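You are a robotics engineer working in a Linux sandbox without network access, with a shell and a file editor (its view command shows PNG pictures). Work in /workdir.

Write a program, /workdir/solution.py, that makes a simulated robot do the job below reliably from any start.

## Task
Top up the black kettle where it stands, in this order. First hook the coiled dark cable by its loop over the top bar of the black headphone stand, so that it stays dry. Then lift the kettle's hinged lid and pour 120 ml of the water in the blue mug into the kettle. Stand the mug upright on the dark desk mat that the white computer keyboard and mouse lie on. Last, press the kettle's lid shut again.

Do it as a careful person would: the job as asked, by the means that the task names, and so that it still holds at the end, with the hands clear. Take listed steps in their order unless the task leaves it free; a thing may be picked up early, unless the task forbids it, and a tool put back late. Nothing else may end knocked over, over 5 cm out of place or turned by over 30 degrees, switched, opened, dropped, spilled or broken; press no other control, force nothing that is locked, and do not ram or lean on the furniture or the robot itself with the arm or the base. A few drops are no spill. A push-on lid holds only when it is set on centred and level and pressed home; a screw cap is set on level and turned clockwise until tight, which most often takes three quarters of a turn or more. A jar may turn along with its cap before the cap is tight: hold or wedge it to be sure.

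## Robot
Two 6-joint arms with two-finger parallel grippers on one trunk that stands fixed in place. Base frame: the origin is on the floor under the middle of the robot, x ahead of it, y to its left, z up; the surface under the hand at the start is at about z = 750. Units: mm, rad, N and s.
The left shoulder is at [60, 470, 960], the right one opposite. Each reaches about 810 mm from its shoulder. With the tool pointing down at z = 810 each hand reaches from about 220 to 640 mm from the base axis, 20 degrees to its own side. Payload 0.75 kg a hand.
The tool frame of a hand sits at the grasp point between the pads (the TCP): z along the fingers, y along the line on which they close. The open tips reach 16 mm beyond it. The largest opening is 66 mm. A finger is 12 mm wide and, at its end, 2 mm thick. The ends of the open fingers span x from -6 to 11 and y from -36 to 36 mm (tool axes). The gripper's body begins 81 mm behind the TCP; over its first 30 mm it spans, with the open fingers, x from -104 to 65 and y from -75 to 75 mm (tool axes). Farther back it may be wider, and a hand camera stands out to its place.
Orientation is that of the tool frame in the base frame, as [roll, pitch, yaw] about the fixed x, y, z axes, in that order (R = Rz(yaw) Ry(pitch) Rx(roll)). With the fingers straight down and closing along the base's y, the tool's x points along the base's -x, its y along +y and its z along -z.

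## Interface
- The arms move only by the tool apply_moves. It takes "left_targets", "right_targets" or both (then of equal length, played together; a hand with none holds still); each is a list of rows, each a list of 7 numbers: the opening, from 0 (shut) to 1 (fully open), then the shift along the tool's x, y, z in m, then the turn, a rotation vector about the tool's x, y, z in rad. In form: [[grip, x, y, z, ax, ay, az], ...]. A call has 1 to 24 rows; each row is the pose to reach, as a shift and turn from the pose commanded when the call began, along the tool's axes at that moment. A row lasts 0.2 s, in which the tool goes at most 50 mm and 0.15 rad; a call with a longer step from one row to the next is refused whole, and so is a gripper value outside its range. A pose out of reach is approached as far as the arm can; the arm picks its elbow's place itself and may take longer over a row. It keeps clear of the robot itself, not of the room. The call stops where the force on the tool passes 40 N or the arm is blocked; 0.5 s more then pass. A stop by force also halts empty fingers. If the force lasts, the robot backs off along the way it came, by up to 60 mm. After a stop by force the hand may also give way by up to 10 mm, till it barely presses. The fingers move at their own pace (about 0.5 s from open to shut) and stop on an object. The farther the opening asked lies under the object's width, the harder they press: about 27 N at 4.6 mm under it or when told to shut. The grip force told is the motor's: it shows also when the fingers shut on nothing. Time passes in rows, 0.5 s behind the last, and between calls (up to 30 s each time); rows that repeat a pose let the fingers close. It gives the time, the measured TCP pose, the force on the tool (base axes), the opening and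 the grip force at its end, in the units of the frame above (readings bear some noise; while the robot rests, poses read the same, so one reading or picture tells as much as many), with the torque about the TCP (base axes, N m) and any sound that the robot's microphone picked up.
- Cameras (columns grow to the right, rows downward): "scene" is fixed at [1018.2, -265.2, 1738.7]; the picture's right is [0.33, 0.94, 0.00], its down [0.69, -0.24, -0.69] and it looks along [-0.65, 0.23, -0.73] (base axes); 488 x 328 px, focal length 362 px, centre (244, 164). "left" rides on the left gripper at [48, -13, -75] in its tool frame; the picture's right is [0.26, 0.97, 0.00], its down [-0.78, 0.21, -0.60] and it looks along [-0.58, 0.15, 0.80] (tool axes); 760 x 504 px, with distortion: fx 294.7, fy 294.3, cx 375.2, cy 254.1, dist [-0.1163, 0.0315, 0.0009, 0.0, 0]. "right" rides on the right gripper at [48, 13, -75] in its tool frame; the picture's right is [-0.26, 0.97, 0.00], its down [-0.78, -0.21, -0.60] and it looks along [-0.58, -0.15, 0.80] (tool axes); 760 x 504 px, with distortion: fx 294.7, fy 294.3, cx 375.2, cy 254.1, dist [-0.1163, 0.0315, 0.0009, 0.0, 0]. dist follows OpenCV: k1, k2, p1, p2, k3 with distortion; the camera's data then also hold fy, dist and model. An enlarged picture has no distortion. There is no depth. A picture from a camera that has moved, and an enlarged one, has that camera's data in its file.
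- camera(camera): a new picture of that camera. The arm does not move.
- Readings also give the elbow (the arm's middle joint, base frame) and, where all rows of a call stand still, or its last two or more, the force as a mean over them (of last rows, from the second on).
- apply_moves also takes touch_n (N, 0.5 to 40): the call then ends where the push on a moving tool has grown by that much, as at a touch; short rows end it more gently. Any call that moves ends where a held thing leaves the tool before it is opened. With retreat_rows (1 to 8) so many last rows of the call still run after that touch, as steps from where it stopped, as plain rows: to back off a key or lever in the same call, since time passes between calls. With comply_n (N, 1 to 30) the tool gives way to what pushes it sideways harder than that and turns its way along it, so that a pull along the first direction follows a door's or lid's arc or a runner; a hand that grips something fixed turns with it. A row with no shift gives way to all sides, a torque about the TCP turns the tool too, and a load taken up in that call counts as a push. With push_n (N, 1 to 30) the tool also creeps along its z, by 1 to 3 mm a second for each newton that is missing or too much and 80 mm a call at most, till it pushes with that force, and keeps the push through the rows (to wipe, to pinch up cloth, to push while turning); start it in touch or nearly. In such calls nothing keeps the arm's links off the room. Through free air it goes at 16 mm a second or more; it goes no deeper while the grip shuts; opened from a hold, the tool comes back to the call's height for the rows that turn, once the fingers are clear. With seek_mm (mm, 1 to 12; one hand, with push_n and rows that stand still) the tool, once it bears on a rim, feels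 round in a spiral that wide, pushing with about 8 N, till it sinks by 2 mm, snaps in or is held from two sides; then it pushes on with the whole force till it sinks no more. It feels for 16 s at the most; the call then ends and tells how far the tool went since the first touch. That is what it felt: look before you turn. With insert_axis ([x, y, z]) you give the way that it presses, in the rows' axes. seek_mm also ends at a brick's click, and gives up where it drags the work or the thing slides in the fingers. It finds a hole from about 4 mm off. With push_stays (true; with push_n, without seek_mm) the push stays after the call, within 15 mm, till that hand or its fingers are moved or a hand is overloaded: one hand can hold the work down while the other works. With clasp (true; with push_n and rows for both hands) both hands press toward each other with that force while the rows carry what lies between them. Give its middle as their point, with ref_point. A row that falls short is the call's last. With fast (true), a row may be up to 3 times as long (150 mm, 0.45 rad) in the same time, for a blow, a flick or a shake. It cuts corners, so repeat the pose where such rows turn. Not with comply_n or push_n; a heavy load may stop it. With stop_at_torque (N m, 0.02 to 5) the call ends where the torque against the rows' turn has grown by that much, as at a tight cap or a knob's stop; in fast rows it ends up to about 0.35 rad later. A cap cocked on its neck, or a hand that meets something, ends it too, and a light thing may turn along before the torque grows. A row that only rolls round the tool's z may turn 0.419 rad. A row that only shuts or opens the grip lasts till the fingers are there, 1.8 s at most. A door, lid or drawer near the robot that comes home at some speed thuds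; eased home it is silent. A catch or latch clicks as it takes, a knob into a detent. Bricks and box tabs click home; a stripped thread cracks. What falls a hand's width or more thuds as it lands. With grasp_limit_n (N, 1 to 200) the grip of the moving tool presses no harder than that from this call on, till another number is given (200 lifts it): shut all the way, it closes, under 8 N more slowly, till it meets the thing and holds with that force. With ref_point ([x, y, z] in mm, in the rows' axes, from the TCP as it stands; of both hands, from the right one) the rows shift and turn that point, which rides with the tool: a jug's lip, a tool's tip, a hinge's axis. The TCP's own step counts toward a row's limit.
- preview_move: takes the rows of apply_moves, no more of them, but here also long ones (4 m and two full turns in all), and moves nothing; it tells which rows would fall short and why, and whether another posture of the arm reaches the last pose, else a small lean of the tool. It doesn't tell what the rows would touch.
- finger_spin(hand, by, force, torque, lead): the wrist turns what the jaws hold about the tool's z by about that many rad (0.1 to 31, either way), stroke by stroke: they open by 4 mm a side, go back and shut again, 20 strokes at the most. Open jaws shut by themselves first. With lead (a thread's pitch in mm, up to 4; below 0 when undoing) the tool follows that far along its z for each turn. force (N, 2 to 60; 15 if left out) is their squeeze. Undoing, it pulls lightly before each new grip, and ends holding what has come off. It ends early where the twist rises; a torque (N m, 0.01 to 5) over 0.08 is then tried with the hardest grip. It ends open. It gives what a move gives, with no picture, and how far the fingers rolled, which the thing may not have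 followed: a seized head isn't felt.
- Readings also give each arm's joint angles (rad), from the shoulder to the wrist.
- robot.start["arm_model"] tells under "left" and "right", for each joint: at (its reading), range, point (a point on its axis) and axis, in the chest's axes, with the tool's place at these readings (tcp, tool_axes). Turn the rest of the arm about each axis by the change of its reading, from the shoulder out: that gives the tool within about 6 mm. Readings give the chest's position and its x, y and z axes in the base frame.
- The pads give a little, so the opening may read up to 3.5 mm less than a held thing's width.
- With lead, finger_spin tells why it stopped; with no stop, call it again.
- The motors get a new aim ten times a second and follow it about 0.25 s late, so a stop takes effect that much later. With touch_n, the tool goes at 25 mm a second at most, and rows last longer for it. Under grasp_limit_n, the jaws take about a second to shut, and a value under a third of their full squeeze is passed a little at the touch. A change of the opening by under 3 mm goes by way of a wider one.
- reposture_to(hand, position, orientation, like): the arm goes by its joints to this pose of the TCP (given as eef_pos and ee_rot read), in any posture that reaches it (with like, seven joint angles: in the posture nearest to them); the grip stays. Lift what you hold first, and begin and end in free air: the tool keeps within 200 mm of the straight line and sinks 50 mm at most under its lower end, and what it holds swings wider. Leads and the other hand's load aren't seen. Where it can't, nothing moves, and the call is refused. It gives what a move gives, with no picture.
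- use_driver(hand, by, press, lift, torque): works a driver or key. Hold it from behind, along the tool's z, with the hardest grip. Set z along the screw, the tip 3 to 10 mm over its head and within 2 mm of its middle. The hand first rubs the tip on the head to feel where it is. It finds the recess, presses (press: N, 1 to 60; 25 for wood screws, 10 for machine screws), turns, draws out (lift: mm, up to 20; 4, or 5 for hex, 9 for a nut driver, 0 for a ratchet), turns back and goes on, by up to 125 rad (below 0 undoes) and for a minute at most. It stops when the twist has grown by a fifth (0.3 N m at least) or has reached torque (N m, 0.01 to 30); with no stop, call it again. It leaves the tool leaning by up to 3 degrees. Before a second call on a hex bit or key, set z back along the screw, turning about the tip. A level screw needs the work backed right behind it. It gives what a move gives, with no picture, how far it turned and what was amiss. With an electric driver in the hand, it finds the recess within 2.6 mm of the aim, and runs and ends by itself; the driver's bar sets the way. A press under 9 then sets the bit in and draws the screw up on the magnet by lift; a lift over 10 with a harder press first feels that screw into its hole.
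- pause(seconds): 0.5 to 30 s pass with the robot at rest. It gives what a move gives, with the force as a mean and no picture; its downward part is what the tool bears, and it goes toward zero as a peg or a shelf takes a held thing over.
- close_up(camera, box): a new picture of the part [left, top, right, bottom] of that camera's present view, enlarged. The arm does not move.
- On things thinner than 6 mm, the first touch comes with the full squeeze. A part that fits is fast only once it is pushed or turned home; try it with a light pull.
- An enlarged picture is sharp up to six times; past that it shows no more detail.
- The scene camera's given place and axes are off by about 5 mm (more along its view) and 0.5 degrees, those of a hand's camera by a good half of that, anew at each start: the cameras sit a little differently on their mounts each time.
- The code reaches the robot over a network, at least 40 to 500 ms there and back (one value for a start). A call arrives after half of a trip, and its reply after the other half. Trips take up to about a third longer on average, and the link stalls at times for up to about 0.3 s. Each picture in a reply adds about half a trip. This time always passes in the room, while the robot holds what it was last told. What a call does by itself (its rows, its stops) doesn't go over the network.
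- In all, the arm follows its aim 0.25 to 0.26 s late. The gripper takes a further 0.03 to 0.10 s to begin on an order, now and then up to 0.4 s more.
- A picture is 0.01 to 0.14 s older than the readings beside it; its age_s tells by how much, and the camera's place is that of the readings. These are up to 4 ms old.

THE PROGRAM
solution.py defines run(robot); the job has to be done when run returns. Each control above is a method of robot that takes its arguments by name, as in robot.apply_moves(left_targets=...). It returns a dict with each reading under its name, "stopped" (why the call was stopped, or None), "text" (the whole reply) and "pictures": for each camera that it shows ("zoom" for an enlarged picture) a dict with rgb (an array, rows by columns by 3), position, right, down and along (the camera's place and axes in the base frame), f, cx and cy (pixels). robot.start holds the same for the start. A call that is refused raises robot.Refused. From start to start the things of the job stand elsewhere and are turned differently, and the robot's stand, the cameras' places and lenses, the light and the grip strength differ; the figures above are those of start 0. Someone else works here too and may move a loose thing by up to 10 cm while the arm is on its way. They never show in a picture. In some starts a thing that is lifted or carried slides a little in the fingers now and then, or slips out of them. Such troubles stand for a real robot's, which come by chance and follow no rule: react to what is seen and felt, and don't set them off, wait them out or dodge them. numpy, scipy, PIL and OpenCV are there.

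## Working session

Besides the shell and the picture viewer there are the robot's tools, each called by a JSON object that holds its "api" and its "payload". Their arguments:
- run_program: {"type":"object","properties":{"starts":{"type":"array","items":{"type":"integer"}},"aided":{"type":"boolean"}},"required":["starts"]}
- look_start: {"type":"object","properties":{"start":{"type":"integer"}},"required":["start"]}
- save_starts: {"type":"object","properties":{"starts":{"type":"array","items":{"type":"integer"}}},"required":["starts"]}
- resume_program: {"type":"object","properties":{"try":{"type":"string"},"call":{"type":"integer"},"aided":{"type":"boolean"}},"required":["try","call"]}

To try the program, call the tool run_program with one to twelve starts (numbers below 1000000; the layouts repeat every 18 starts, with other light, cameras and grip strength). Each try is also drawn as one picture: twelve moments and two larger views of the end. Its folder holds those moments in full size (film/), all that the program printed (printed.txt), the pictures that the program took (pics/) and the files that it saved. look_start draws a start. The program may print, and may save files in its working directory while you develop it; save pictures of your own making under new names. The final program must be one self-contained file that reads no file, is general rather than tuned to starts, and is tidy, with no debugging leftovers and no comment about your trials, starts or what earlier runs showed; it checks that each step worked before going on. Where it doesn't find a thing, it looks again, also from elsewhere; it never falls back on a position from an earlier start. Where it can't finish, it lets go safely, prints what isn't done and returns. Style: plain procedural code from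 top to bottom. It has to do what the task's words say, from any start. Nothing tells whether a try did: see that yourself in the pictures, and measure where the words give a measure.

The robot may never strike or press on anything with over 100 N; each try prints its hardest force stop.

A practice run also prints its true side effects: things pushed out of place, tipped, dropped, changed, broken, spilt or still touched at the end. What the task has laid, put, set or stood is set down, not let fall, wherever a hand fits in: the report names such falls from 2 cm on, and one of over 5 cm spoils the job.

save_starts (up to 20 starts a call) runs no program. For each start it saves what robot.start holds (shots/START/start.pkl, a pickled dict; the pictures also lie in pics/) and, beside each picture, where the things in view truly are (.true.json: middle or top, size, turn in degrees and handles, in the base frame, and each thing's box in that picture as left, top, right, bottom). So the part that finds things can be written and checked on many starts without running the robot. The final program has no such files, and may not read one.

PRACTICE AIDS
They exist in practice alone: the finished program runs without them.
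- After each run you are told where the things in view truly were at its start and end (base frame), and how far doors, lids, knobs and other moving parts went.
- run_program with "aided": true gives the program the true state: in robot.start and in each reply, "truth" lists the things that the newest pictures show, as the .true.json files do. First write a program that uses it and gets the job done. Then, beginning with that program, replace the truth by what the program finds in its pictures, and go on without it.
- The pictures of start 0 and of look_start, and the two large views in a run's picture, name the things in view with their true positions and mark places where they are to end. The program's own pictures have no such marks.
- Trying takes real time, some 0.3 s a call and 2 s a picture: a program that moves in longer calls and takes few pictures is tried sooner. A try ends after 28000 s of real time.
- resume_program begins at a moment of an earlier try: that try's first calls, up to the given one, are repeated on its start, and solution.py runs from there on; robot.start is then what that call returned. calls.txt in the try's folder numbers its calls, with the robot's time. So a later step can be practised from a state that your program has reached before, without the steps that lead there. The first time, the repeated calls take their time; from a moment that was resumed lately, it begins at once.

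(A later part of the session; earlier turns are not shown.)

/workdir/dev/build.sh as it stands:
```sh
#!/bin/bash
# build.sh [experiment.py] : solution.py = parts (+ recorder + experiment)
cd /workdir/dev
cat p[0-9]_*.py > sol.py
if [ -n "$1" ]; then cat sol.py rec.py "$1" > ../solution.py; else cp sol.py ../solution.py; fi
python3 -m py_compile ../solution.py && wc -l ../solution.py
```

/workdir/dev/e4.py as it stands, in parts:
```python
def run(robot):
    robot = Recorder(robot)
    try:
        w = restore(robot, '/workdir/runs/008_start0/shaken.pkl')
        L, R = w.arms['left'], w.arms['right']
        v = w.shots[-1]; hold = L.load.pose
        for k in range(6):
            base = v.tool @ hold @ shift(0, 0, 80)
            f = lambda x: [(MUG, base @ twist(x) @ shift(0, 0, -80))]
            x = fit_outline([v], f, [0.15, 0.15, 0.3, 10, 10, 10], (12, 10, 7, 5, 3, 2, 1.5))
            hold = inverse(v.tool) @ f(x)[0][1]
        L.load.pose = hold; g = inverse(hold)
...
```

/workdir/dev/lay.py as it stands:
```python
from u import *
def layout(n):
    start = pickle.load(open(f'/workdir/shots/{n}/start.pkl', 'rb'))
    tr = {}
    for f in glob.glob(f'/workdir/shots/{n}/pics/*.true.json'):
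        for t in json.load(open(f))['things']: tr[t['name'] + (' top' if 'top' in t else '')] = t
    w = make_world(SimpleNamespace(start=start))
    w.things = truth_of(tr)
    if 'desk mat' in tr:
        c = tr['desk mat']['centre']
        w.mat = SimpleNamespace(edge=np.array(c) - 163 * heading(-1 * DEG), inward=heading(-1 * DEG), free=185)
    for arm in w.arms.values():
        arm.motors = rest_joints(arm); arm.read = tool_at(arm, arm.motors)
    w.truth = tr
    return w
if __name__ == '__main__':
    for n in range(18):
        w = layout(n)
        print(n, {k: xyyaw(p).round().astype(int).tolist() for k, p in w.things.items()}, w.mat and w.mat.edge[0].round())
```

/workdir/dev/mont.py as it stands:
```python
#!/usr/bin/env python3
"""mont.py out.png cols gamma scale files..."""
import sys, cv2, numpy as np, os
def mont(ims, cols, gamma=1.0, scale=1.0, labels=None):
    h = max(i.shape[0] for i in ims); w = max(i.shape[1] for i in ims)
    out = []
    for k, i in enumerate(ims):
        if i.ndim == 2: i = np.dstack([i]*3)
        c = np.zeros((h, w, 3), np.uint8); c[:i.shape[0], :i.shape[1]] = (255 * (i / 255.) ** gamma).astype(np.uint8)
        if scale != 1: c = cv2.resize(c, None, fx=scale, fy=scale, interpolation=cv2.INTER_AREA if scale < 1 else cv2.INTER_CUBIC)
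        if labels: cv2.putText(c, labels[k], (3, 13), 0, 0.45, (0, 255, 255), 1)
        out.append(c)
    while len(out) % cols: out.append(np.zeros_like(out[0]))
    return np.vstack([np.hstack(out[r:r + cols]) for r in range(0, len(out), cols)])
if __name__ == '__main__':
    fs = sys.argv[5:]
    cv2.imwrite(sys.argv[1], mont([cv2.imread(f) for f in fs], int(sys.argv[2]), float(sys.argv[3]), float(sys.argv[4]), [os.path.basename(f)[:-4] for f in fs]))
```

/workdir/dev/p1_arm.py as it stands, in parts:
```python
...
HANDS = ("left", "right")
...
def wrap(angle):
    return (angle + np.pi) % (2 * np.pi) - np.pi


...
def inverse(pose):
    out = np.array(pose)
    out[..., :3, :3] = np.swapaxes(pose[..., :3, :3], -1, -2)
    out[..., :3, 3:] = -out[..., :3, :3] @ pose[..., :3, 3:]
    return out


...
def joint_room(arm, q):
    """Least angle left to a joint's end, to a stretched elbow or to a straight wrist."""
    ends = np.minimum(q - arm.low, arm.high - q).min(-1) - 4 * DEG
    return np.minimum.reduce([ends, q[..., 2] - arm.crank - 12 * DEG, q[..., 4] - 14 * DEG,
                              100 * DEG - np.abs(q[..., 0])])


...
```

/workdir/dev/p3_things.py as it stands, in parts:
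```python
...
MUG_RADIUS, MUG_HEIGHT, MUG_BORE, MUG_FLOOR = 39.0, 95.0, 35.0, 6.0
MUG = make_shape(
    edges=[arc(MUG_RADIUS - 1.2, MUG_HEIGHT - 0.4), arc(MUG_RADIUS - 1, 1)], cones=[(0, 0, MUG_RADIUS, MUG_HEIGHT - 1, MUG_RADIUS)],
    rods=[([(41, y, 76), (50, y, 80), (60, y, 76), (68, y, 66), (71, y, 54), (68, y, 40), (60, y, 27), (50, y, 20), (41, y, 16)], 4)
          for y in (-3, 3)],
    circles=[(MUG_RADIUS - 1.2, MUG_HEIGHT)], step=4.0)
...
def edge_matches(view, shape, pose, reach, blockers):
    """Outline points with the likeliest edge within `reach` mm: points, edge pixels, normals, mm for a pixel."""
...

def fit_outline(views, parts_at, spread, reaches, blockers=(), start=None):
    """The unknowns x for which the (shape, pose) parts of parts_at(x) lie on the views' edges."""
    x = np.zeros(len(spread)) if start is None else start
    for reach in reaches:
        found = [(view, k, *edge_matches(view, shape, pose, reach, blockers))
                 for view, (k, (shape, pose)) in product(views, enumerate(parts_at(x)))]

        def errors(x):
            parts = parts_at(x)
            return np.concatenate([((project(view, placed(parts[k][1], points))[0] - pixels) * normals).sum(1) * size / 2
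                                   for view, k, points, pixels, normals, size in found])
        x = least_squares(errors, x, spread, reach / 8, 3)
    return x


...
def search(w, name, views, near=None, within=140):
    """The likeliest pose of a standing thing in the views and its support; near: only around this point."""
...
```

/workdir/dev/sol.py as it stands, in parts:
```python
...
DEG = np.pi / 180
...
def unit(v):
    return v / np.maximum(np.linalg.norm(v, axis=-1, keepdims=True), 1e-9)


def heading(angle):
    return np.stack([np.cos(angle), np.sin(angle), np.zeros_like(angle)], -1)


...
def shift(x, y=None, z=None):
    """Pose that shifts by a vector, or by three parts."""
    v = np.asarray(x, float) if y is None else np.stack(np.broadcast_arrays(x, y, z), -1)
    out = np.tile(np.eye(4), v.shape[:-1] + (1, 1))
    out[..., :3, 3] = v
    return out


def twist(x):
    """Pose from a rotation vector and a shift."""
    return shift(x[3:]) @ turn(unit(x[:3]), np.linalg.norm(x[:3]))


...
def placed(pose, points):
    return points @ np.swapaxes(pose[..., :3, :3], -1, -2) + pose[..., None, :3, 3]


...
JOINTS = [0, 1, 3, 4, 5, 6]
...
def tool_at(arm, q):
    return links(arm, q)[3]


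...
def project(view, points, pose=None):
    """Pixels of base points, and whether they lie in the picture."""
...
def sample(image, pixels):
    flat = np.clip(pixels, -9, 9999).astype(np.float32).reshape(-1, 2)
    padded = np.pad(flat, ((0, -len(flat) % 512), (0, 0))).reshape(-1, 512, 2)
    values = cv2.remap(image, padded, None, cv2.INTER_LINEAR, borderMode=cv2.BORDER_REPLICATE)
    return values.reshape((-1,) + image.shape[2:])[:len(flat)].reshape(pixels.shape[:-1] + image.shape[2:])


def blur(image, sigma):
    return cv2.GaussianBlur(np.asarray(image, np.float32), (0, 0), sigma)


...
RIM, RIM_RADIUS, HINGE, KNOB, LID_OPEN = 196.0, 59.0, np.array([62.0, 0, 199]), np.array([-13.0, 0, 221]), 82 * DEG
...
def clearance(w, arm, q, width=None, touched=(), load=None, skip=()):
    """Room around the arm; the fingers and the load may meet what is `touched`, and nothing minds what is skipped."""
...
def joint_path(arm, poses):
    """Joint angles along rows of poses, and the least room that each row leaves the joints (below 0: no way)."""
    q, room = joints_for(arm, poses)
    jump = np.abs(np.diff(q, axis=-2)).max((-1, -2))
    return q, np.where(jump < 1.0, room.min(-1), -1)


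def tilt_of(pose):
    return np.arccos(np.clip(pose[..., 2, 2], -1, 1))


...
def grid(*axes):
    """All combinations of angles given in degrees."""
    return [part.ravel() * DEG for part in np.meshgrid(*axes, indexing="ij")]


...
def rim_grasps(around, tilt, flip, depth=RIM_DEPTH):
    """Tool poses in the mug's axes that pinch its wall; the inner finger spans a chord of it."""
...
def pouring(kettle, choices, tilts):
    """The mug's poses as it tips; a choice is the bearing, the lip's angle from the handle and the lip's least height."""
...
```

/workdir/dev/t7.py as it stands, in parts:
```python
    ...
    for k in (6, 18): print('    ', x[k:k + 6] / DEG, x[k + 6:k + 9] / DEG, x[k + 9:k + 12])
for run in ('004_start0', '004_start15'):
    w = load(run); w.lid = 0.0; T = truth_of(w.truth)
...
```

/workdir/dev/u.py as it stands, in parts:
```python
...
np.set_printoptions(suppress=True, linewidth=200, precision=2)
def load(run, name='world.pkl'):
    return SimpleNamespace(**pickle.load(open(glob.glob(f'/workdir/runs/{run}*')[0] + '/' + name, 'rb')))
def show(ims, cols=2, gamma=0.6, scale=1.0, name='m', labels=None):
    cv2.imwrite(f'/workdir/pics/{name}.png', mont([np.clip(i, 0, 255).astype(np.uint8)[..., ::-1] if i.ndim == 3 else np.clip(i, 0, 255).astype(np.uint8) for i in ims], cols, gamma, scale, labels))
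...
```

{"api": "resume_program", "payload": {"try": "008_start0", "call": 122, "aided": true}}

```text
start 0: the program ran to its end; ended at 338 s after 39 calls; force stops 7, the hardest at 40 N; side effects: mug blue tipped; spilled 3 ml or g; mug blue is still touched; something was spilt; picture: runs/010_start0/film.png
truly, at the start (base frame, mm): coiled cable middle [379.0, -242.0, 757.0], turned -179.0 degrees; headphone stand top [398.0, -406.0, 1020.0], turned -55.0 degrees; kettle lid middle [433.0, -68.0, 949.0], turned to -0.0 degrees (shut 0.0, open 82.0); mug middle [370.0, 230.0, 797.0], turned -116.0 degrees; kettle middle [426.0, -41.0, 848.0], turned 104.0 degrees; desk mat middle [716.0, 305.0, 751.0], turned -91.0 degrees; headphone stand middle [405.0, -401.0, 890.0], turned -55.0 degrees
truly, at the end (base frame, mm): coiled cable middle [445.0, -230.0, 757.0], turned -180.0 degrees; kettle lid middle [430.0, -60.0, 979.0], turned to 31.1 degrees (shut 0.0, open 82.0); mug middle [520.0, -107.0, 975.0], turned -97.0 degrees; kettle middle [426.0, -41.0, 848.0], turned 104.0 degrees; desk mat middle [716.0, 305.0, 751.0], turned -91.0 degrees; kettle switch middle [513.0, 7.0, 772.0], turned to 0.0 degrees (shut 0.0, open 14.0); headphone stand middle [405.0, -401.0, 890.0], turned -55.0 degrees; session sheet middle [724.0, -262.0, 753.0]; computer mouse middle [787.0, 40.0, 767.0], turned -112.0 degrees; mouse button middle [812.0, 29.0, 766.0], slid to -0.0 (shut 0.0, open 1.0); number pad comma key middle [758.0, 123.0, 759.0], slid to -0.0 (shut 0.0, open 2.0); number pad point key middle [758.0, 142.0, 759.0], slid to -0.0 (shut 0.0, open 2.0); number pad ok key middle [776.0, 123.0, 760.0], slid to -0.0 (shut 0.0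, open 2.0); number pad three key middle [777.0, 142.0, 760.0], slid to -0.0 (shut 0.0, open 2.0); number pad equals key middle [795.0, 123.0, 761.0], slid to -0.0 (shut 0.0, open 2.0); number pad zero key middle [758.0, 170.0, 759.0], slid to -0.0 (shut 0.0, open 2.0)
truly, parts that move: kettle lid turns from 0 (shut) to 82 (open) degrees: -0 at the start, -0 to 82 on the way, 31.1 at the end; kettle switch turns from 0 (shut) to 14 (open) degrees: 0 at the start, 0 to 0 on the way, 0 at the end; arrow down key slides from 0 (shut) to 2 (open) mm: -0 at the start, -0 to -0 on the way, -0 at the end; arrow right key slides from 0 (shut) to 2 (open) mm: -0 at the start, -0 to -0 on the way, -0 at the end; arrow left key slides from 0 (shut) to 2 (open) mm: -0 at the start, -0 to -0 on the way, -0 at the end; number pad zero key slides from 0 (shut) to 2 (open) mm: -0 at the start, -0 to -0 on the way, -0 at the end; right ctrl key slides from 0 (shut) to 2 (open) mm: -0 at the start, -0 to -0 on the way, -0 at the end; number pad point key slides from 0 (shut) to 2 (open) mm: -0 at the start, -0 to -0 on the way, -0 at the end
topped in row 11 (left hand): the force on the tool passed its limit at 40 N (the readings are from after the stop); the commanded pose is now the measured one
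stopped in row 11 (left hand): the force on the tool passed its limit at 40 N (the readings are from after the stop); the commanded pose is now the measured one
[18] tilt 55 42.4 t 317.1 tcp [ 528.42  -75.21 1039.38] F [-1.5, 1.6, -3.8] T [0.35, 0.11, -0.17] w 7.7 27.1 {'centre': [518.0, -109.0, 1002.0], 'yaw': -94.0, 'tilt': 48, 'foot_top_z': [918.0, 1085.0]}
  STOP call 21 stopped in row 9 (left hand): the force on the tool passed its limit at 40 N (the readings are from after the stop); the commanded pose is now the measured one
stopped in row 9 (left hand): the force on the tool passed its limit at 40 N (the readings are from after the stop); the commanded pose is now the measured one
[22] tilt 60 44.0 t 321.1 tcp [ 524.89  -76.52 1025.79] F [-19.6, 16.2, -10.5] T [-0.03, -0.23, 0.22] w 7.7 26.9 {'centre': [515.0, -109.0, 987.0], 'yaw': -95.0, 'tilt': 48, 'foot_top_z': [904.0, 1070.0]}
  STOP call 25 stopped in row 10 (left hand): the force on the tool passed its limit at 40 N (the readings are from after the stop); the commanded pose is now the measured one
stopped in row 10 (left hand): the force on the tool passed its limit at 40 N (the readings are from after the stop); the commanded pose is now the measured one
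[26] tilt 65 46.1 t 325.0 tcp [ 524.22  -77.82 1018.6 ] F [-10.3, 8.7, -7.1] T [0.1, -0.14, 0.04] w 7.7 27.0 {'centre': [515.0, -110.0, 979.0], 'yaw': -96.0, 'tilt': 48, 'foot_top_z': [897.0, 1062.0]}
  STOP call 29 stopped in row 11 (left hand): the force on the tool passed its limit at 40 N (the readings are from after the stop); the commanded pose is now the measured one
stopped in row 11 (left hand): the force on the tool passed its limit at 40 N (the readings are from after the stop); the commanded pose is now the measured one
[30] tilt 68 48.5 t 329.0 tcp [ 525.27  -77.34 1017.33] F [2.8, -1.4, -2.8] T [0.16, 0.25, -0.25] w 7.7 27.4 {'centre': [518.0, -109.0, 977.0], 'yaw': -96.0, 'tilt': 50, 'foot_top_z': [895.0, 1059.0]}
  STOP call 36 stopped in row 9 (left hand): the force on the tool passed its limit at 40 N (the readings are from after the stop); the commanded pose is now the measured one
stopped in row 9 (left hand): the force on the tool passed its limit at 40 N (the readings are from after the stop); the commanded pose is now the measured one
CHECKPOINT poured call 39
```

```bash
cd /workdir; grep -v '^stopped' runs/010_start0/printed.txt | cut -c1-260 | head -12; P=runs/010_start0; ls $P/film | tr '\n' ' '; python3 dev/mont.py pics/m.png 3 0.6 0.6 $(ls $P/pics/*.png | head -7 | tail -6) $(ls $P/film/* | tail -6 | head -3)
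```

```text
mug [ 390.42  294.03 -102.62] 39.0899363527539
[-0.95] [200.   -90.08 105.  ]
True 115.23978328704834
[5] ready t 300.0 tcp [ 536.01  -66.1  1076.08] F [-24.9, 21.6, -10.4] T [0.04, 0.1, -0.04] w 7.7 27.0 {'centre': [523.0, -104.0, 1042.0], 'yaw': -89.0, 'tilt': 49, 'foot_top_z': [958.0, 1126.0]}
True
CHECKPOINT ready call 8
  STOP call 9 stopped in row 12 (left hand): the force on the tool passed its limit at 40 N (the readings are from after the stop); the commanded pose is now the measured one
[10] tilt 45 38.0 t 309.6 tcp [ 532.25  -71.01 1060.91] F [-20.3, 17.7, -10.7] T [-0.13, -0.1, 0.21] w 7.7 26.9 {'centre': [520.0, -108.0, 1025.0], 'yaw': -91.0, 'tilt': 48, 'foot_top_z': [942.0, 1109.0]}
  STOP call 13 stopped in row 8 (left hand): the force on the tool passed its limit at 40 N (the readings are from after the stop); the commanded pose is now the measured one
[14] tilt 50 39.9 t 313.1 tcp [ 531.16  -72.87 1050.11] F [2.0, -0.6, -3.7] T [0.17, 0.15, -0.28] w 7.7 26.7 {'centre': [520.0, -108.0, 1013.0], 'yaw': -92.0, 'tilt': 48, 'foot_top_z': [930.0, 1097.0]}
  STOP call 17 stopped in row 11 (left hand): the force on the tool passed its limit at 40 N (the readings are from after the stop); the commanded pose is now the measured one
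[18] tilt 55 42.4 t 317.1 tcp [ 528.42  -75.21 1039.38] F [-1.5, 1.6, -3.8] T [0.35, 0.11, -0.17] w 7.7 27.1 {'centre': [518.0, -109.0, 1002.0], 'yaw': -94.0, 'tilt': 48, 'foot_top_z': [918.0, 1085.0]}
00_215s.png 01_228s.png 02_228s.png 03_249s.png 04_266s.png 05_282s.png 06_282s.png 07_300s.png 08_316s.png 09_334s.png 10_334s.png 11_338s.png 
```

View /workdir/pics/m.png

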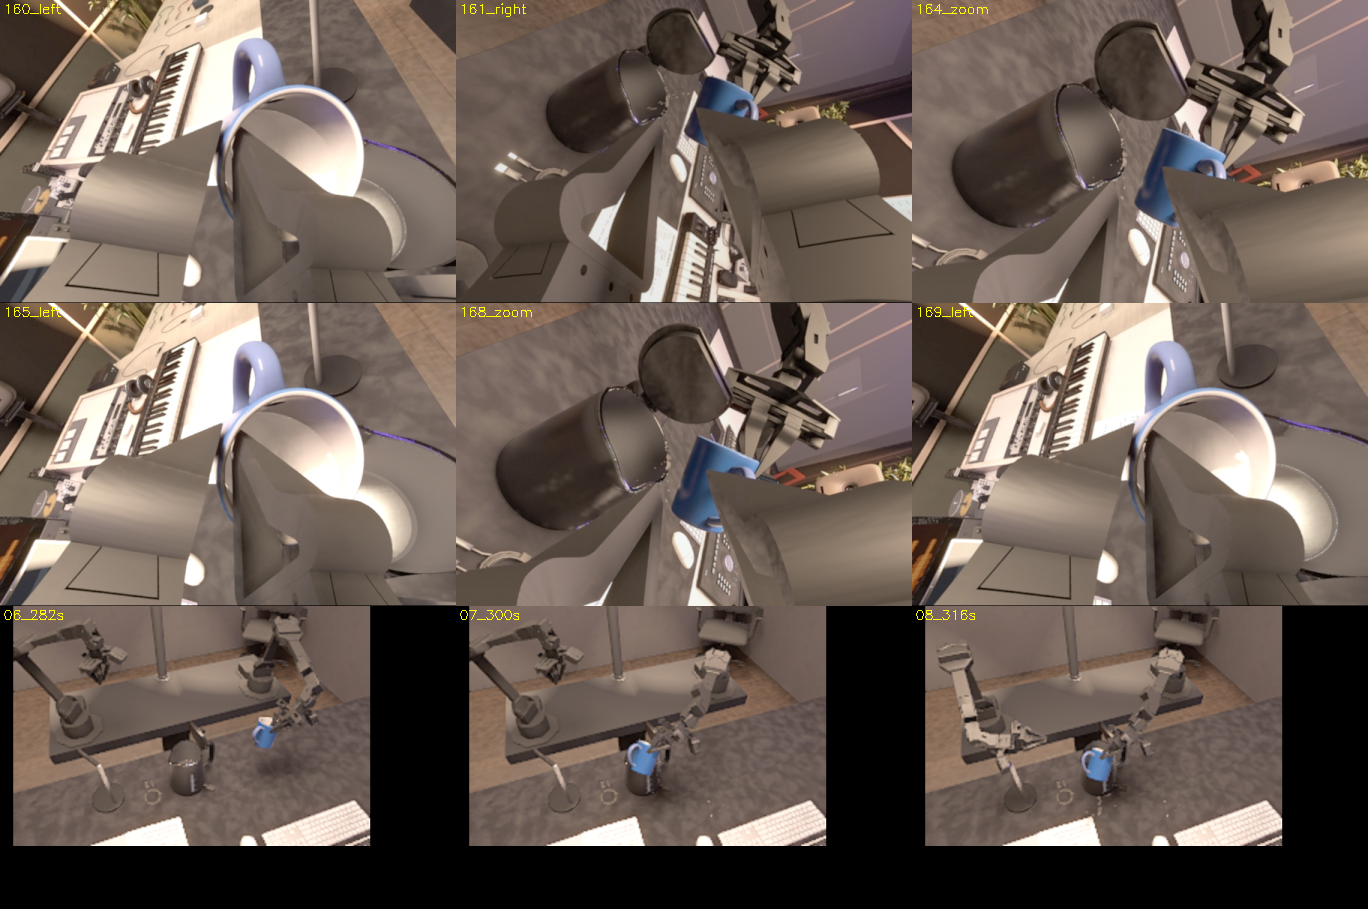

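```bash
cd /workdir/dev; cat > t14.py <<'E'
from lay import *
w = layout(0)
def jac(arm, q):
    J = np.zeros((6, 6)); T = tool_at(arm, q)
    for j in range(6):
        d = np.zeros(6); d[j] = 1e-5; T2 = tool_at(arm, q + d)
        J[:3, j] = (T2[:3, 3] - T[:3, 3]) / 1e-2; J[3:, j] = Rotation.from_matrix(T2[:3, :3] @ T[:3, :3].T).as_rotvec() / 1e-5
    return J
for run in ('005_start0', '008_start0', '010_start0'):
    log = pickle.load(open(f'/workdir/runs/{run}/log.pkl', 'rb')); prev = None; print(run)
    for k, (name, kw, r, _) in enumerate(log):
        if 'left_joint angles' not in r: continue
        q = np.array(r['left_joint angles'])[JOINTS]; arm = w.arms['left']
        if name == 'apply_moves' and 'left_targets' in kw and prev is not None and np.abs(q - prev).max() > 0.02 and (run != '005_start0' or k > 60 or k < 16):
            F = np.r_[r['left_force'], r['left_wrist_torque']]
            print(k, 'bend', round((q[2] - arm.crank) / DEG), 'dq', np.round((q - prev) / DEG).astype(int), 'F', round(np.linalg.norm(F[:3])), 'tau', jac(arm, q).T @ F, r['stopped'] and 'STOP')
        prev = q
E
python3 t14.py
```

```text
005_start0
2 bend 85 dq [54 -8  5  0  2 -1] F 12 tau [-0.34 -0.1  -3.49 -0.35 -2.17  0.05] None
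12 bend 72 dq [ -3  25 -13  -5 -16  31] F 16 tau [ 0.08  1.16  4.89  0.32  3.17 -0.05] None
14 bend 61 dq [ -26   12  -11   32   -7 -114] F 17 tau [ 1.84  1.22  4.79 -0.47  3.56  0.02] None
70 bend 37 dq [ -6  63 -48  19 -49 -30] F 27 tau [ 2.    2.77  6.53 -0.23  5.38 -0.03] None
72 bend 29 dq [ 1  9 -7  0 -2  1] F 33 tau [ 1.05  3.02  6.73 -0.37  5.67 -0.03] None
76 bend 44 dq [ -1  -7  15   9 -14  -9] F 31 tau [-0.71 -0.75 -6.16  0.47 -4.82 -0.08] None
77 bend 56 dq [ -1  -6  12  13 -11 -13] F 27 tau [-0.9   0.88 -4.81  0.47 -3.36 -0.08] None
78 bend 66 dq [ -1  -4  10  22  -8 -22] F 23 tau [-1.29  1.57 -3.92  0.49 -2.24 -0.09] None
80 bend 74 dq [ -1  -3   8  29   0 -28] F 20 tau [-1.35  2.59 -2.67  0.43 -1.43 -0.08] None
81 bend 81 dq [ -1  -1   7  24   5 -24] F 19 tau [-0.88  2.12 -2.7   0.54 -1.34 -0.12] None
82 bend 87 dq [ -1   0   6  16  10 -16] F 15 tau [-1.19  2.45 -1.51  0.48 -1.37 -0.04] None
84 bend 91 dq [ -1   1   4  10  11 -10] F 9 tau [ 0.93 -3.66 -3.36  0.42  0.8  -0.11] None
85 bend 94 dq [-1  3  3  6 12 -6] F 7 tau [ 0.22 -3.79 -2.62  0.53  0.92 -0.05] None
88 bend 104 dq [-4 -3 10 -2  7 -2] F 17 tau [-0.91  5.81  0.67  0.47 -3.06  0.05] None
90 bend 93 dq [ 10 -28 -10 -75  20  84] F 8 tau [-0.46  2.25  1.82 -1.23 -0.72 -0.04] None
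91 bend 85 dq [  8 -25  -9 -66  17  72] F 9 tau [-0.34  1.84  2.1  -0.3  -0.62 -0.05] None
008_start0
1 bend 86 dq [-34  48   1  35 -36  61] F 6 tau [-0.16 -2.13 -1.9   0.57  0.05 -0.04] None
2 bend 86 dq [-1  1  0  1 -1  1] F 4 tau [ 0.27 -0.87  0.33 -0.1   0.96 -0.06] None
4 bend 86 dq [ 0  4  0  0 -3 -5] F 6 tau [-0.94 -2.03 -2.04  0.4  -0.18  0.02] None
6 bend 87 dq [ 0  4  1  1 -4 -3] F 6 tau [-0.31 -2.45 -1.89  0.71  0.21  0.03] None
10 bend 87 dq [ 0 -1  0 -1  1  1] F 13 tau [-0.19  5.07  2.48 -1.19 -1.3  -0.07] None
12 bend 86 dq [ 0 -3 -1 -1  2  2] F 14 tau [-0.11  5.15  2.53 -1.16 -1.32 -0.1 ] None
14 bend 83 dq [ 0 -6 -3 -2  8  6] F 15 tau [ 0.15  5.51  3.44 -1.33 -0.97 -0.07] None
19 bend 104 dq [ -2 -14  21  12 -22 -25] F 18 tau [-2.04  2.45 -2.9   0.13 -2.88 -0.11] None
21 bend 84 dq [  2  14 -20 -12  22  24] F 18 tau [ 1.96  2.26  5.91 -1.2   2.59 -0.07] None
22 bend 61 dq [  1  17 -23  -2  24  18] F 22 tau [ 2.    2.54  5.57 -1.59  2.63 -0.16] None
24 bend 83 dq [-10  -9  21  21 -12 -34] F 21 tau [-2.55  3.27 -2.9   0.12 -3.9  -0.11] None
26 bend 83 dq [  9  -7   0 -19 -12  17] F 13 tau [-0.44  5.25  3.13 -1.44 -0.58 -0.1 ] None
27 bend 80 dq [ 12  -3  -3 -24  -4  22] F 9 tau [-0.14  3.66  2.97 -0.34  0.31 -0.04] None
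29 bend 83 dq [-12   1   3  23   4 -22] F 3 tau [ 0.41 -0.07 -0.66  0.15 -0.62 -0.09] None
010_start0
1 bend 69 dq [ -8  -4 -14  10  -7  14] F 14 tau [ 0.29  6.9   4.31 -1.88  0.05 -0.17] None
2 bend 56 dq [ -8  -4 -13  10  -7  12] F 10 tau [-0.38  5.95  3.56 -1.72  0.23 -0.16] None
3 bend 46 dq [  7   6 -10   2  -8   2] F 14 tau [ 1.11  1.24  3.15 -1.07  2.7  -0.19] None
4 bend 36 dq [ 15  14 -10  -5  -6  -2] F 22 tau [ 2.8   2.5   4.79 -0.71  4.12  0.  ] None
5 bend 27 dq [14 12 -8 -4 -6 -4] F 35 tau [ 3.2   3.48  6.28 -0.74  5.35  0.06] None
9 bend 29 dq [ 1  0  2 -3 -2 -2] F 2 tau [ 0.37  1.35  0.8  -0.16  0.08 -0.01] STOP
13 bend 30 dq [ 0  0  1 -1 -1 -1] F 8 tau [-0.55 -0.2  -1.17 -0.09 -1.27 -0.11] STOP
17 bend 31 dq [ 1  0  1 -2 -1 -1] F 23 tau [ 1.92  2.85  4.67 -0.51  3.2   0.02] STOP
21 bend 33 dq [ 1  0  2 -1 -1 -1] F 21 tau [ 2.59  2.67  4.41 -0.4   3.07 -0.02] STOP
25 bend 34 dq [ 1  0  1 -1 -2 -1] F 2 tau [ 0.4   0.24 -0.1  -0.08 -0.31 -0.09] STOP
29 bend 36 dq [ 1 -1  1 -2 -2 -1] F 9 tau [ 0.71  1.69  2.11 -0.31  0.96 -0.08] STOP
```

```bash
cd /workdir/dev; sed -i 's/q\[..., 2\] - arm.crank - 12 \* DEG/(q[..., 2] - arm.crank - 32 * DEG) \/ 1.5/' p1_arm.py; ./build.sh; cat > t12.py <<'E'
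from lay import *
TILTS = np.array([38, 47, 58, 68, 74]) * DEG
def explore(w, arm, leasts, t):
    toward, aside = grid(np.arange(0, 360, 10), np.arange(-90, 91, 15)); out = []
    for least in leasts:
        best = (-99,)
        for flip in (0, np.pi):
            for around in (90 * DEG, -90 * DEG):
                g = rim_grasps(np.array(around), np.array(t * DEG * np.cos(flip)), np.array(flip), 24)
                lips = around + np.pi + aside
                poses = pouring(w.things['kettle'], np.column_stack([toward, lips, np.full(len(lips), least)]), TILTS) @ g
                q, room = joint_path(arm, poses)
                ok = np.flatnonzero((room > 0) & (np.abs(wrap(lips)) > 25 * DEG))
                if not len(ok): continue
                load = SimpleNamespace(name='mug', pose=inverse(g))
                c = np.minimum(clearance(w, arm, q[ok], 5, touched=['kettle'], load=load).min(-1), 30)
                c2 = clearance(w, arm, q[ok], 5, load=load).min(-1)
                s = np.minimum.reduce([c, room[ok] / DEG * 4, c2 * 3]) - 0.01 * np.abs(aside[ok] / DEG)
                k = s.argmax()
                best = max(best, (round(s[k]), round(aside[ok][k] / DEG), round(toward[ok][k] / DEG)))
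        out.append(f'{best[0]:3d}' if best[0] > 0 else '  -')
    return ''.join(out)
for n in range(18):
    w = layout(n); w.lid = LID_OPEN
    print(f'{n:2d}', ' | '.join(f'{hand[0]}{t}:' + explore(w, w.arms[hand], (30, 60, 90, 120), t) for hand in HANDS for t in (25, 35, 45)))
E
python3 t12.py
```

```text
1165 ../solution.py
 0 l25:  -  -  -  - | l35:  -  -  5  5 | l45:  -  -  6 13 | r25: 26 26 30 30 | r35: 23 30 30 30 | r45: 23 30 30 30
 1 l25: 11 12 14  9 | l35: 23 25 30 25 | l45: 24 30 30 30 | r25: 26 29 29 30 | r35: 23 30 30 30 | r45: 21 30 30 30
 2 l25: 30 28 30 30 | l35: 30 30 30 30 | l45: 30 30 30 30 | r25: 30 30 30 30 | r35: 28 30 30 30 | r45: 24 30 30 30
 3 l25: 26 24 30 30 | l35: 23 30 30 30 | l45: 23 30 30 30 | r25: 26 27 30 30 | r35: 23 30 30 30 | r45: 22 30 30 30
 4 l25: 27 29 30 30 | l35: 23 30 30 30 | l45: 24 30 30 30 | r25: 15 13 24 30 | r35: 17 21 23 30 | r45: 15 25 24 30
 5 l25: 12 10 21 29 | l35: 17 19 22 30 | l45: 15 27 26 30 | r25: 17 16 20 29 | r35: 20 22 25 30 | r45: 15 24 27 30
 6 l25: 27 30 30 30 | l35: 24 30 30 30 | l45: 24 30 30 30 | r25:  8 11 23 29 | r35:  6 16 21 30 | r45: 12 19 23 30
 7 l25:  4  5 12 21 | l35: 12 11 12 25 | l45:  8 18 17 27 | r25: 12 10 21 27 | r35: 14 18 20 30 | r45: 10 23 25 30
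 8 l25: 21 22 24 21 | l35: 23 30 30 30 | l45: 24 30 30 30 | r25:  8  5 16 24 | r35: 16 13 15 28 | r45: 13 22 17 30
 9 l25: 27 30 30 30 | l35: 30 30 30 30 | l45: 30 30 30 30 | r25:  9  6 13 24 | r35: 17 13 14 26 | r45: 11 20 18 30
10 l25:  7  6 16 26 | l35: 15 13 16 30 | l45: 12 21 20 30 | r25: 27 30 30 30 | r35: 30 30 30 30 | r45: 30 30 30 30
11 l25: 20 20 29 29 | l35: 23 28 30 30 | l45: 20 30 30 30 | r25: 23 26 30 30 | r35: 23 28 30 30 | r45: 17 28 30 30
12 l25: 26 25 30 30 | l35: 23 30 30 30 | l45: 24 30 30 30 | r25: 30 30 30 30 | r35: 30 30 30 30 | r45: 30 30 30 30
13 l25: 27 29 30 30 | l35: 30 30 30 30 | l45: 30 30 30 30 | r25: 20 19 29 30 | r35: 27 25 30 30 | r45: 30 30 30 30
14 l25: 26 27 30 30 | l35: 23 30 30 30 | l45: 24 30 30 30 | r25:  9  6 15 24 | r35: 17 14 17 29 | r45: 15 21 19 28
15 l25: 27 29 30 30 | l35: 23 30 30 30 | l45: 30 30 30 30 | r25:  2  6 14 19 | r35: 10 10 12 23 | r45:  8 16 14 30
16 l25: 29 30 30 30 | l35: 30 30 30 30 | l45: 30 30 30 30 | r25:  6  3  8 18 | r35: 14 11 11 20 | r45:  9 18 15 22
17 l25:  6  8 19 22 | l35:  1  1 11 23 | l45:  -  7 10 30 | r25: 26 26 30 30 | r35: 23 30 30 30 | r45: 25 30 30 30
```

```bash
cd /workdir/dev; cat > p3b.py <<'E'
GLAZE = 37.7   # radius of the line on the rim where the white inside meets the blue outside


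def mug_edges(eye):
    """Edges of the mug's blue that an eye sees, in its own axes: points, directions, and the ways out of the blue."""
    out = heading(np.arange(0, 360, 3) * DEG)
    edges = [(GLAZE * out + (MUG_HEIGHT - 0.3) * Z, np.cross(Z, out), Z - out)] * int(eye[2] > MUG_HEIGHT + 15)
    far = np.hypot(*eye[:2])
    if far > 1.5 * MUG_RADIUS:
        front = out[out @ eye > 1.2 * MUG_RADIUS]
        edges.append(((MUG_RADIUS - 0.6) * front + 1.0 * Z, np.cross(Z, front), front - Z))
        heights = np.arange(8, MUG_HEIGHT - 6, 2.0)[:, None]
        for side in heading(np.arctan2(eye[1], eye[0]) + np.array([-1, 1]) * np.arccos(MUG_RADIUS / far)):
            edges.append((MUG_RADIUS * side + heights * Z, np.ones_like(heights) * Z, np.ones_like(heights) * side))
    return [np.vstack([edge[k] for edge in edges] + [np.zeros((0, 3))]) for k in range(3)]


def blue_of(view):
    if "blue" not in view.cache:
        colour = blur(view.rgb, 0.8) + 12
        view.cache["blue"] = np.log(colour[..., 2] / colour[..., 0])
    return view.cache["blue"]


def blue_matches(view, shape, pose, reach, blockers):
    """Like edge_matches, for the borders of the mug's blue."""
    points, ways, outward = mug_edges(placed(inverse(pose), view.pose[None, :3, 3])[0])
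    pixels, seen = project(view, placed(pose, points))
    normals = unit(project(view, placed(pose, points + 0.5 * ways))[0] - pixels)[:, ::-1] * [-1, 1]
    normals *= np.sign((normals * (project(view, placed(pose, points + 0.5 * outward))[0] - pixels)).sum(1, keepdims=True))
    size = np.linalg.norm(placed(pose, points) - view.pose[:3, 3], axis=1) / view.f
    steps = np.linspace(-1, 1, 121)
    offsets = np.maximum(reach / size, 5)[:, None] * steps
    across = pixels[:, None] + offsets[..., None] * normals[:, None]
    inside, outside = (sample(blue_of(view), across + d * normals[:, None]) for d in (-1.5, 1.5))
    fall = (inside - outside) * (inside > 0.03)
    rows, best = np.arange(len(points)), (fall * np.exp(-0.7 * steps ** 2)).argmax(1)
    keep = seen & (fall[rows, best] > 0.12)
    return points[keep], across[rows, best][keep], normals[keep], size[keep]
E
python3 - <<'E'
s=open('/workdir/dev/p3_things.py').read()
s=s.replace('def fit_outline(views, parts_at, spread, reaches, blockers=(), start=None):', open('/workdir/dev/p3b.py').read()+'\n\ndef fit_outline(views, parts_at, spread, reaches, blockers=(), matcher=edge_matches):')
s=s.replace("x = np.zeros(len(spread)) if start is None else start","x = np.zeros(len(spread))").replace("found = [(view, k, *edge_matches(view,","found = [(view, k, *matcher(view,")
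open('/workdir/dev/p3_things.py','w').write(s)
E
rm p3b.py; ./build.sh; cat > t13.py <<'E'
from u import *
def fit6(views, pose, reaches=(10, 6, 3, 1.5, 1)):
    base = pose @ shift(0, 0, 85)
    f = lambda x: [(MUG, base @ twist(np.r_[x[:2], 0, x[2:]]) @ shift(0, 0, -85))]
    return f(fit_outline(views, f, [0.15, 0.15, 10, 10, 10], reaches, matcher=blue_matches))[0][1]
def report(label, v, pose):
    p, px, n, size = blue_matches(v, MUG, pose, 1, ())
    e = ((project(v, placed(pose, p))[0] - px) * n).sum(1) * size
    eye = placed(inverse(pose), v.pose[None, :3, 3])[0]
    med = lambda m: np.median(e[m]).round(2) if m.any() else None
    print(label, 'eye', round(np.hypot(*eye[:2])), round(eye[2]), 'f', round(v.f), 'axis', pose[:2, 2] / DEG, 'top', placed(pose, np.array([[0, 0, 95.]]))[0], len(p), np.median(np.abs(e)).round(2), 'rim/side/foot', med(p[:, 2] > 94), med((p[:, 2] < 94) & (p[:, 2] > 2)), med(p[:, 2] < 2))
    im = (255 * (v.rgb / 255.) ** 0.8).astype(np.uint8)
    for u_, v_ in px: cv2.circle(im, (int(round(u_)), int(round(v_))), 1, (255, 0, 0), -1)
    return im
if __name__ == '__main__':
    ims = []
    for run, name in (('006_start0', 'pinched.pkl'), ('004_start15', 'world.pkl')):
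        w = load(run, name); w.lid = 0
        vs = w.shots[:6] if run[2] == '6' else w.shots['mug']
        M = w.things['mug'] if run[2] == '6' else search(w, 'mug', vs)[0]
        for v in vs: v.cache = {}; ims.append(report(run, v, fit6([v], M)))
    w = load('008_start0', 'shaken.pkl'); hold = inverse(w.g)
    print('planned', placed(hold, np.array([[0, 0, 95.]]))[0], hold[:3, 2])
    for v in w.shots[2:]:
        pose = fit6([v], v.tool @ hold); hold = inverse(v.tool) @ pose
        ims.append(report('held', v, pose)); print('      in tool', placed(hold, np.array([[0, 0, 95.]]))[0], hold[:3, 2] * 100, round(tilt_of(pose) / DEG, 1))
    show([ims[i] for i in (1, 3, 9, 13, 20, 24)], 3, 1.0, 0.6)
E
python3 t13.py
```

```text
1206 ../solution.py
006_start0 eye 91 258 f 295 axis [-1.36  0.39] top [379.65 250.11 848.17] 188 0.15 rim/side/foot 0.0 0.0 0.0
006_start0 eye 92 258 f 666 axis [-1.14  0.47] top [379.75 250.09 848.25] 224 0.19 rim/side/foot 0.08 0.12 0.0
006_start0 eye 168 235 f 295 axis [-1.43  0.3 ] top [381.28 249.6  845.23] 190 0.21 rim/side/foot 0.05 0.07 -0.08
006_start0 eye 165 233 f 808 axis [-1.65  0.77] top [379.28 250.99 848.26] 189 0.14 rim/side/foot 0.08 0.07 0.0
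006_start0 eye 34 222 f 295 axis [-0.66 -1.83] top [379.46 250.96 846.99] 67 0.07 rim/side/foot 0.0 None None
006_start0 eye 33 172 f 295 axis [-0.46 -1.34] top [379.42 251.28 846.34] 51 0.05 rim/side/foot 0.0 None None
004_start15 eye 44 251 f 295 axis [-0.03 -1.4 ] top [358.09 254.12 845.1 ] 89 0.09 rim/side/foot 0.0 None None
004_start15 eye 42 251 f 497 axis [-1.01 -0.89] top [358.13 254.17 845.64] 120 0.05 rim/side/foot 0.0 None None
004_start15 eye 131 230 f 295 axis [-1.28  0.34] top [358.35 253.99 843.27] 188 0.21 rim/side/foot -0.05 0.0 0.0
004_start15 eye 129 229 f 491 axis [-1.37  0.57] top [357.72 254.61 844.59] 204 0.17 rim/side/foot 0.06 0.09 0.0
004_start15 eye 74 262 f 295 axis [0.83 0.82] top [359.04 253.91 844.82] 210 0.26 rim/side/foot 0.0 0.59 -0.07
004_start15 eye 73 260 f 616 axis [0.98 0.8 ] top [359.44 254.26 846.73] 212 0.16 rim/side/foot 0.03 0.1 -0.11
004_start15 eye 145 240 f 295 axis [-0.03  1.06] top [359.14 251.87 842.12] 201 0.31 rim/side/foot 0.06 0.35 0.0
004_start15 eye 142 238 f 720 axis [0.06 1.45] top [358.57 254.4  845.7 ] 181 0.19 rim/side/foot 0.04 0.05 0.0
004_start15 eye 204 244 f 295 axis [-1.21  0.46] top [360.6  253.04 841.56] 193 0.24 rim/side/foot 0.0 0.0 0.0
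004_start15 eye 200 244 f 662 axis [-1.64  0.82] top [358.36 254.73 844.09] 200 0.16 rim/side/foot 0.04 0.1 0.0
planned [  0.13  32.23 -14.8 ] [ 0.57  0.   -0.82]
held eye 47 168 f 295 axis [0.33 0.7 ] top [381.83 249.56 846.64] 70 0.04 rim/side/foot 0.02 None None
      in tool [ -0.47  31.63 -17.24] [ 56.06   0.06 -82.81] 0.8
held eye 44 167 f 295 axis [2.45 0.92] top [378.58 244.78 847.75] 62 0.04 rim/side/foot 0.0 None None
      in tool [  5.56  30.8  -15.93] [ 54.42  -2.45 -83.86] 2.6
held eye 50 168 f 295 axis [3.22 4.4 ] top [373.38 246.81 849.37] 56 0.04 rim/side/foot -0.01 None None
      in tool [  5.09  33.65 -12.03] [ 49.15   1.65 -87.07] 5.5
held eye 51 167 f 295 axis [2.06 5.19] top [376.15 245.52 874.07] 53 0.03 rim/side/foot 0.0 None None
      in tool [  5.15  33.65 -12.13] [ 48.87   2.68 -87.2 ] 5.6
held eye 51 168 f 295 axis [2.07 4.76] top [375.56 246.05 935.35] 62 0.04 rim/side/foot -0.02 None None
      in tool [  5.21  33.67 -12.25] [ 49.2    2.09 -87.04] 5.2
held eye 50 167 f 295 axis [1.41 4.63] top [376.64 245.23 938.62] 63 0.04 rim/side/foot -0.02 None None
      in tool [  5.41  33.63 -12.54] [ 49.7    1.93 -86.75] 4.8
held eye 51 167 f 295 axis [-19.39  15.56] top [358.5  254.35 930.18] 54 0.06 rim/side/foot -0.02 None None
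      in tool [  5.44  33.69 -12.35] [ 49.24   1.98 -87.02] 25.7
held eye 50 168 f 295 axis [23.74 -4.76] top [393.4  235.73 934.62] 63 0.05 rim/side/foot -0.02 None None
      in tool [  5.23  33.7  -11.97] [ 48.39   1.51 -87.5 ] 25.0
held eye 51 167 f 295 axis [12.5  27.07] top [384.69 263.04 931.39] 63 0.04 rim/side/foot -0.02 None None
      in tool [  5.3   33.61 -12.27] [ 48.29   3.05 -87.51] 31.4
held eye 51 167 f 295 axis [ -8.63 -15.78] top [368.39 226.18 930.54] 52 0.05 rim/side/foot 0.0 None None
      in tool [  5.26  33.66 -11.94] [ 48.02   3.05 -87.66] 18.3
held eye 51 167 f 295 axis [2.16 5.35] top [375.07 246.09 936.94] 62 0.04 rim/side/foot 0.0 None None
      in tool [  5.3   33.63 -12.22] [ 48.23   2.16 -87.57] 5.8
```

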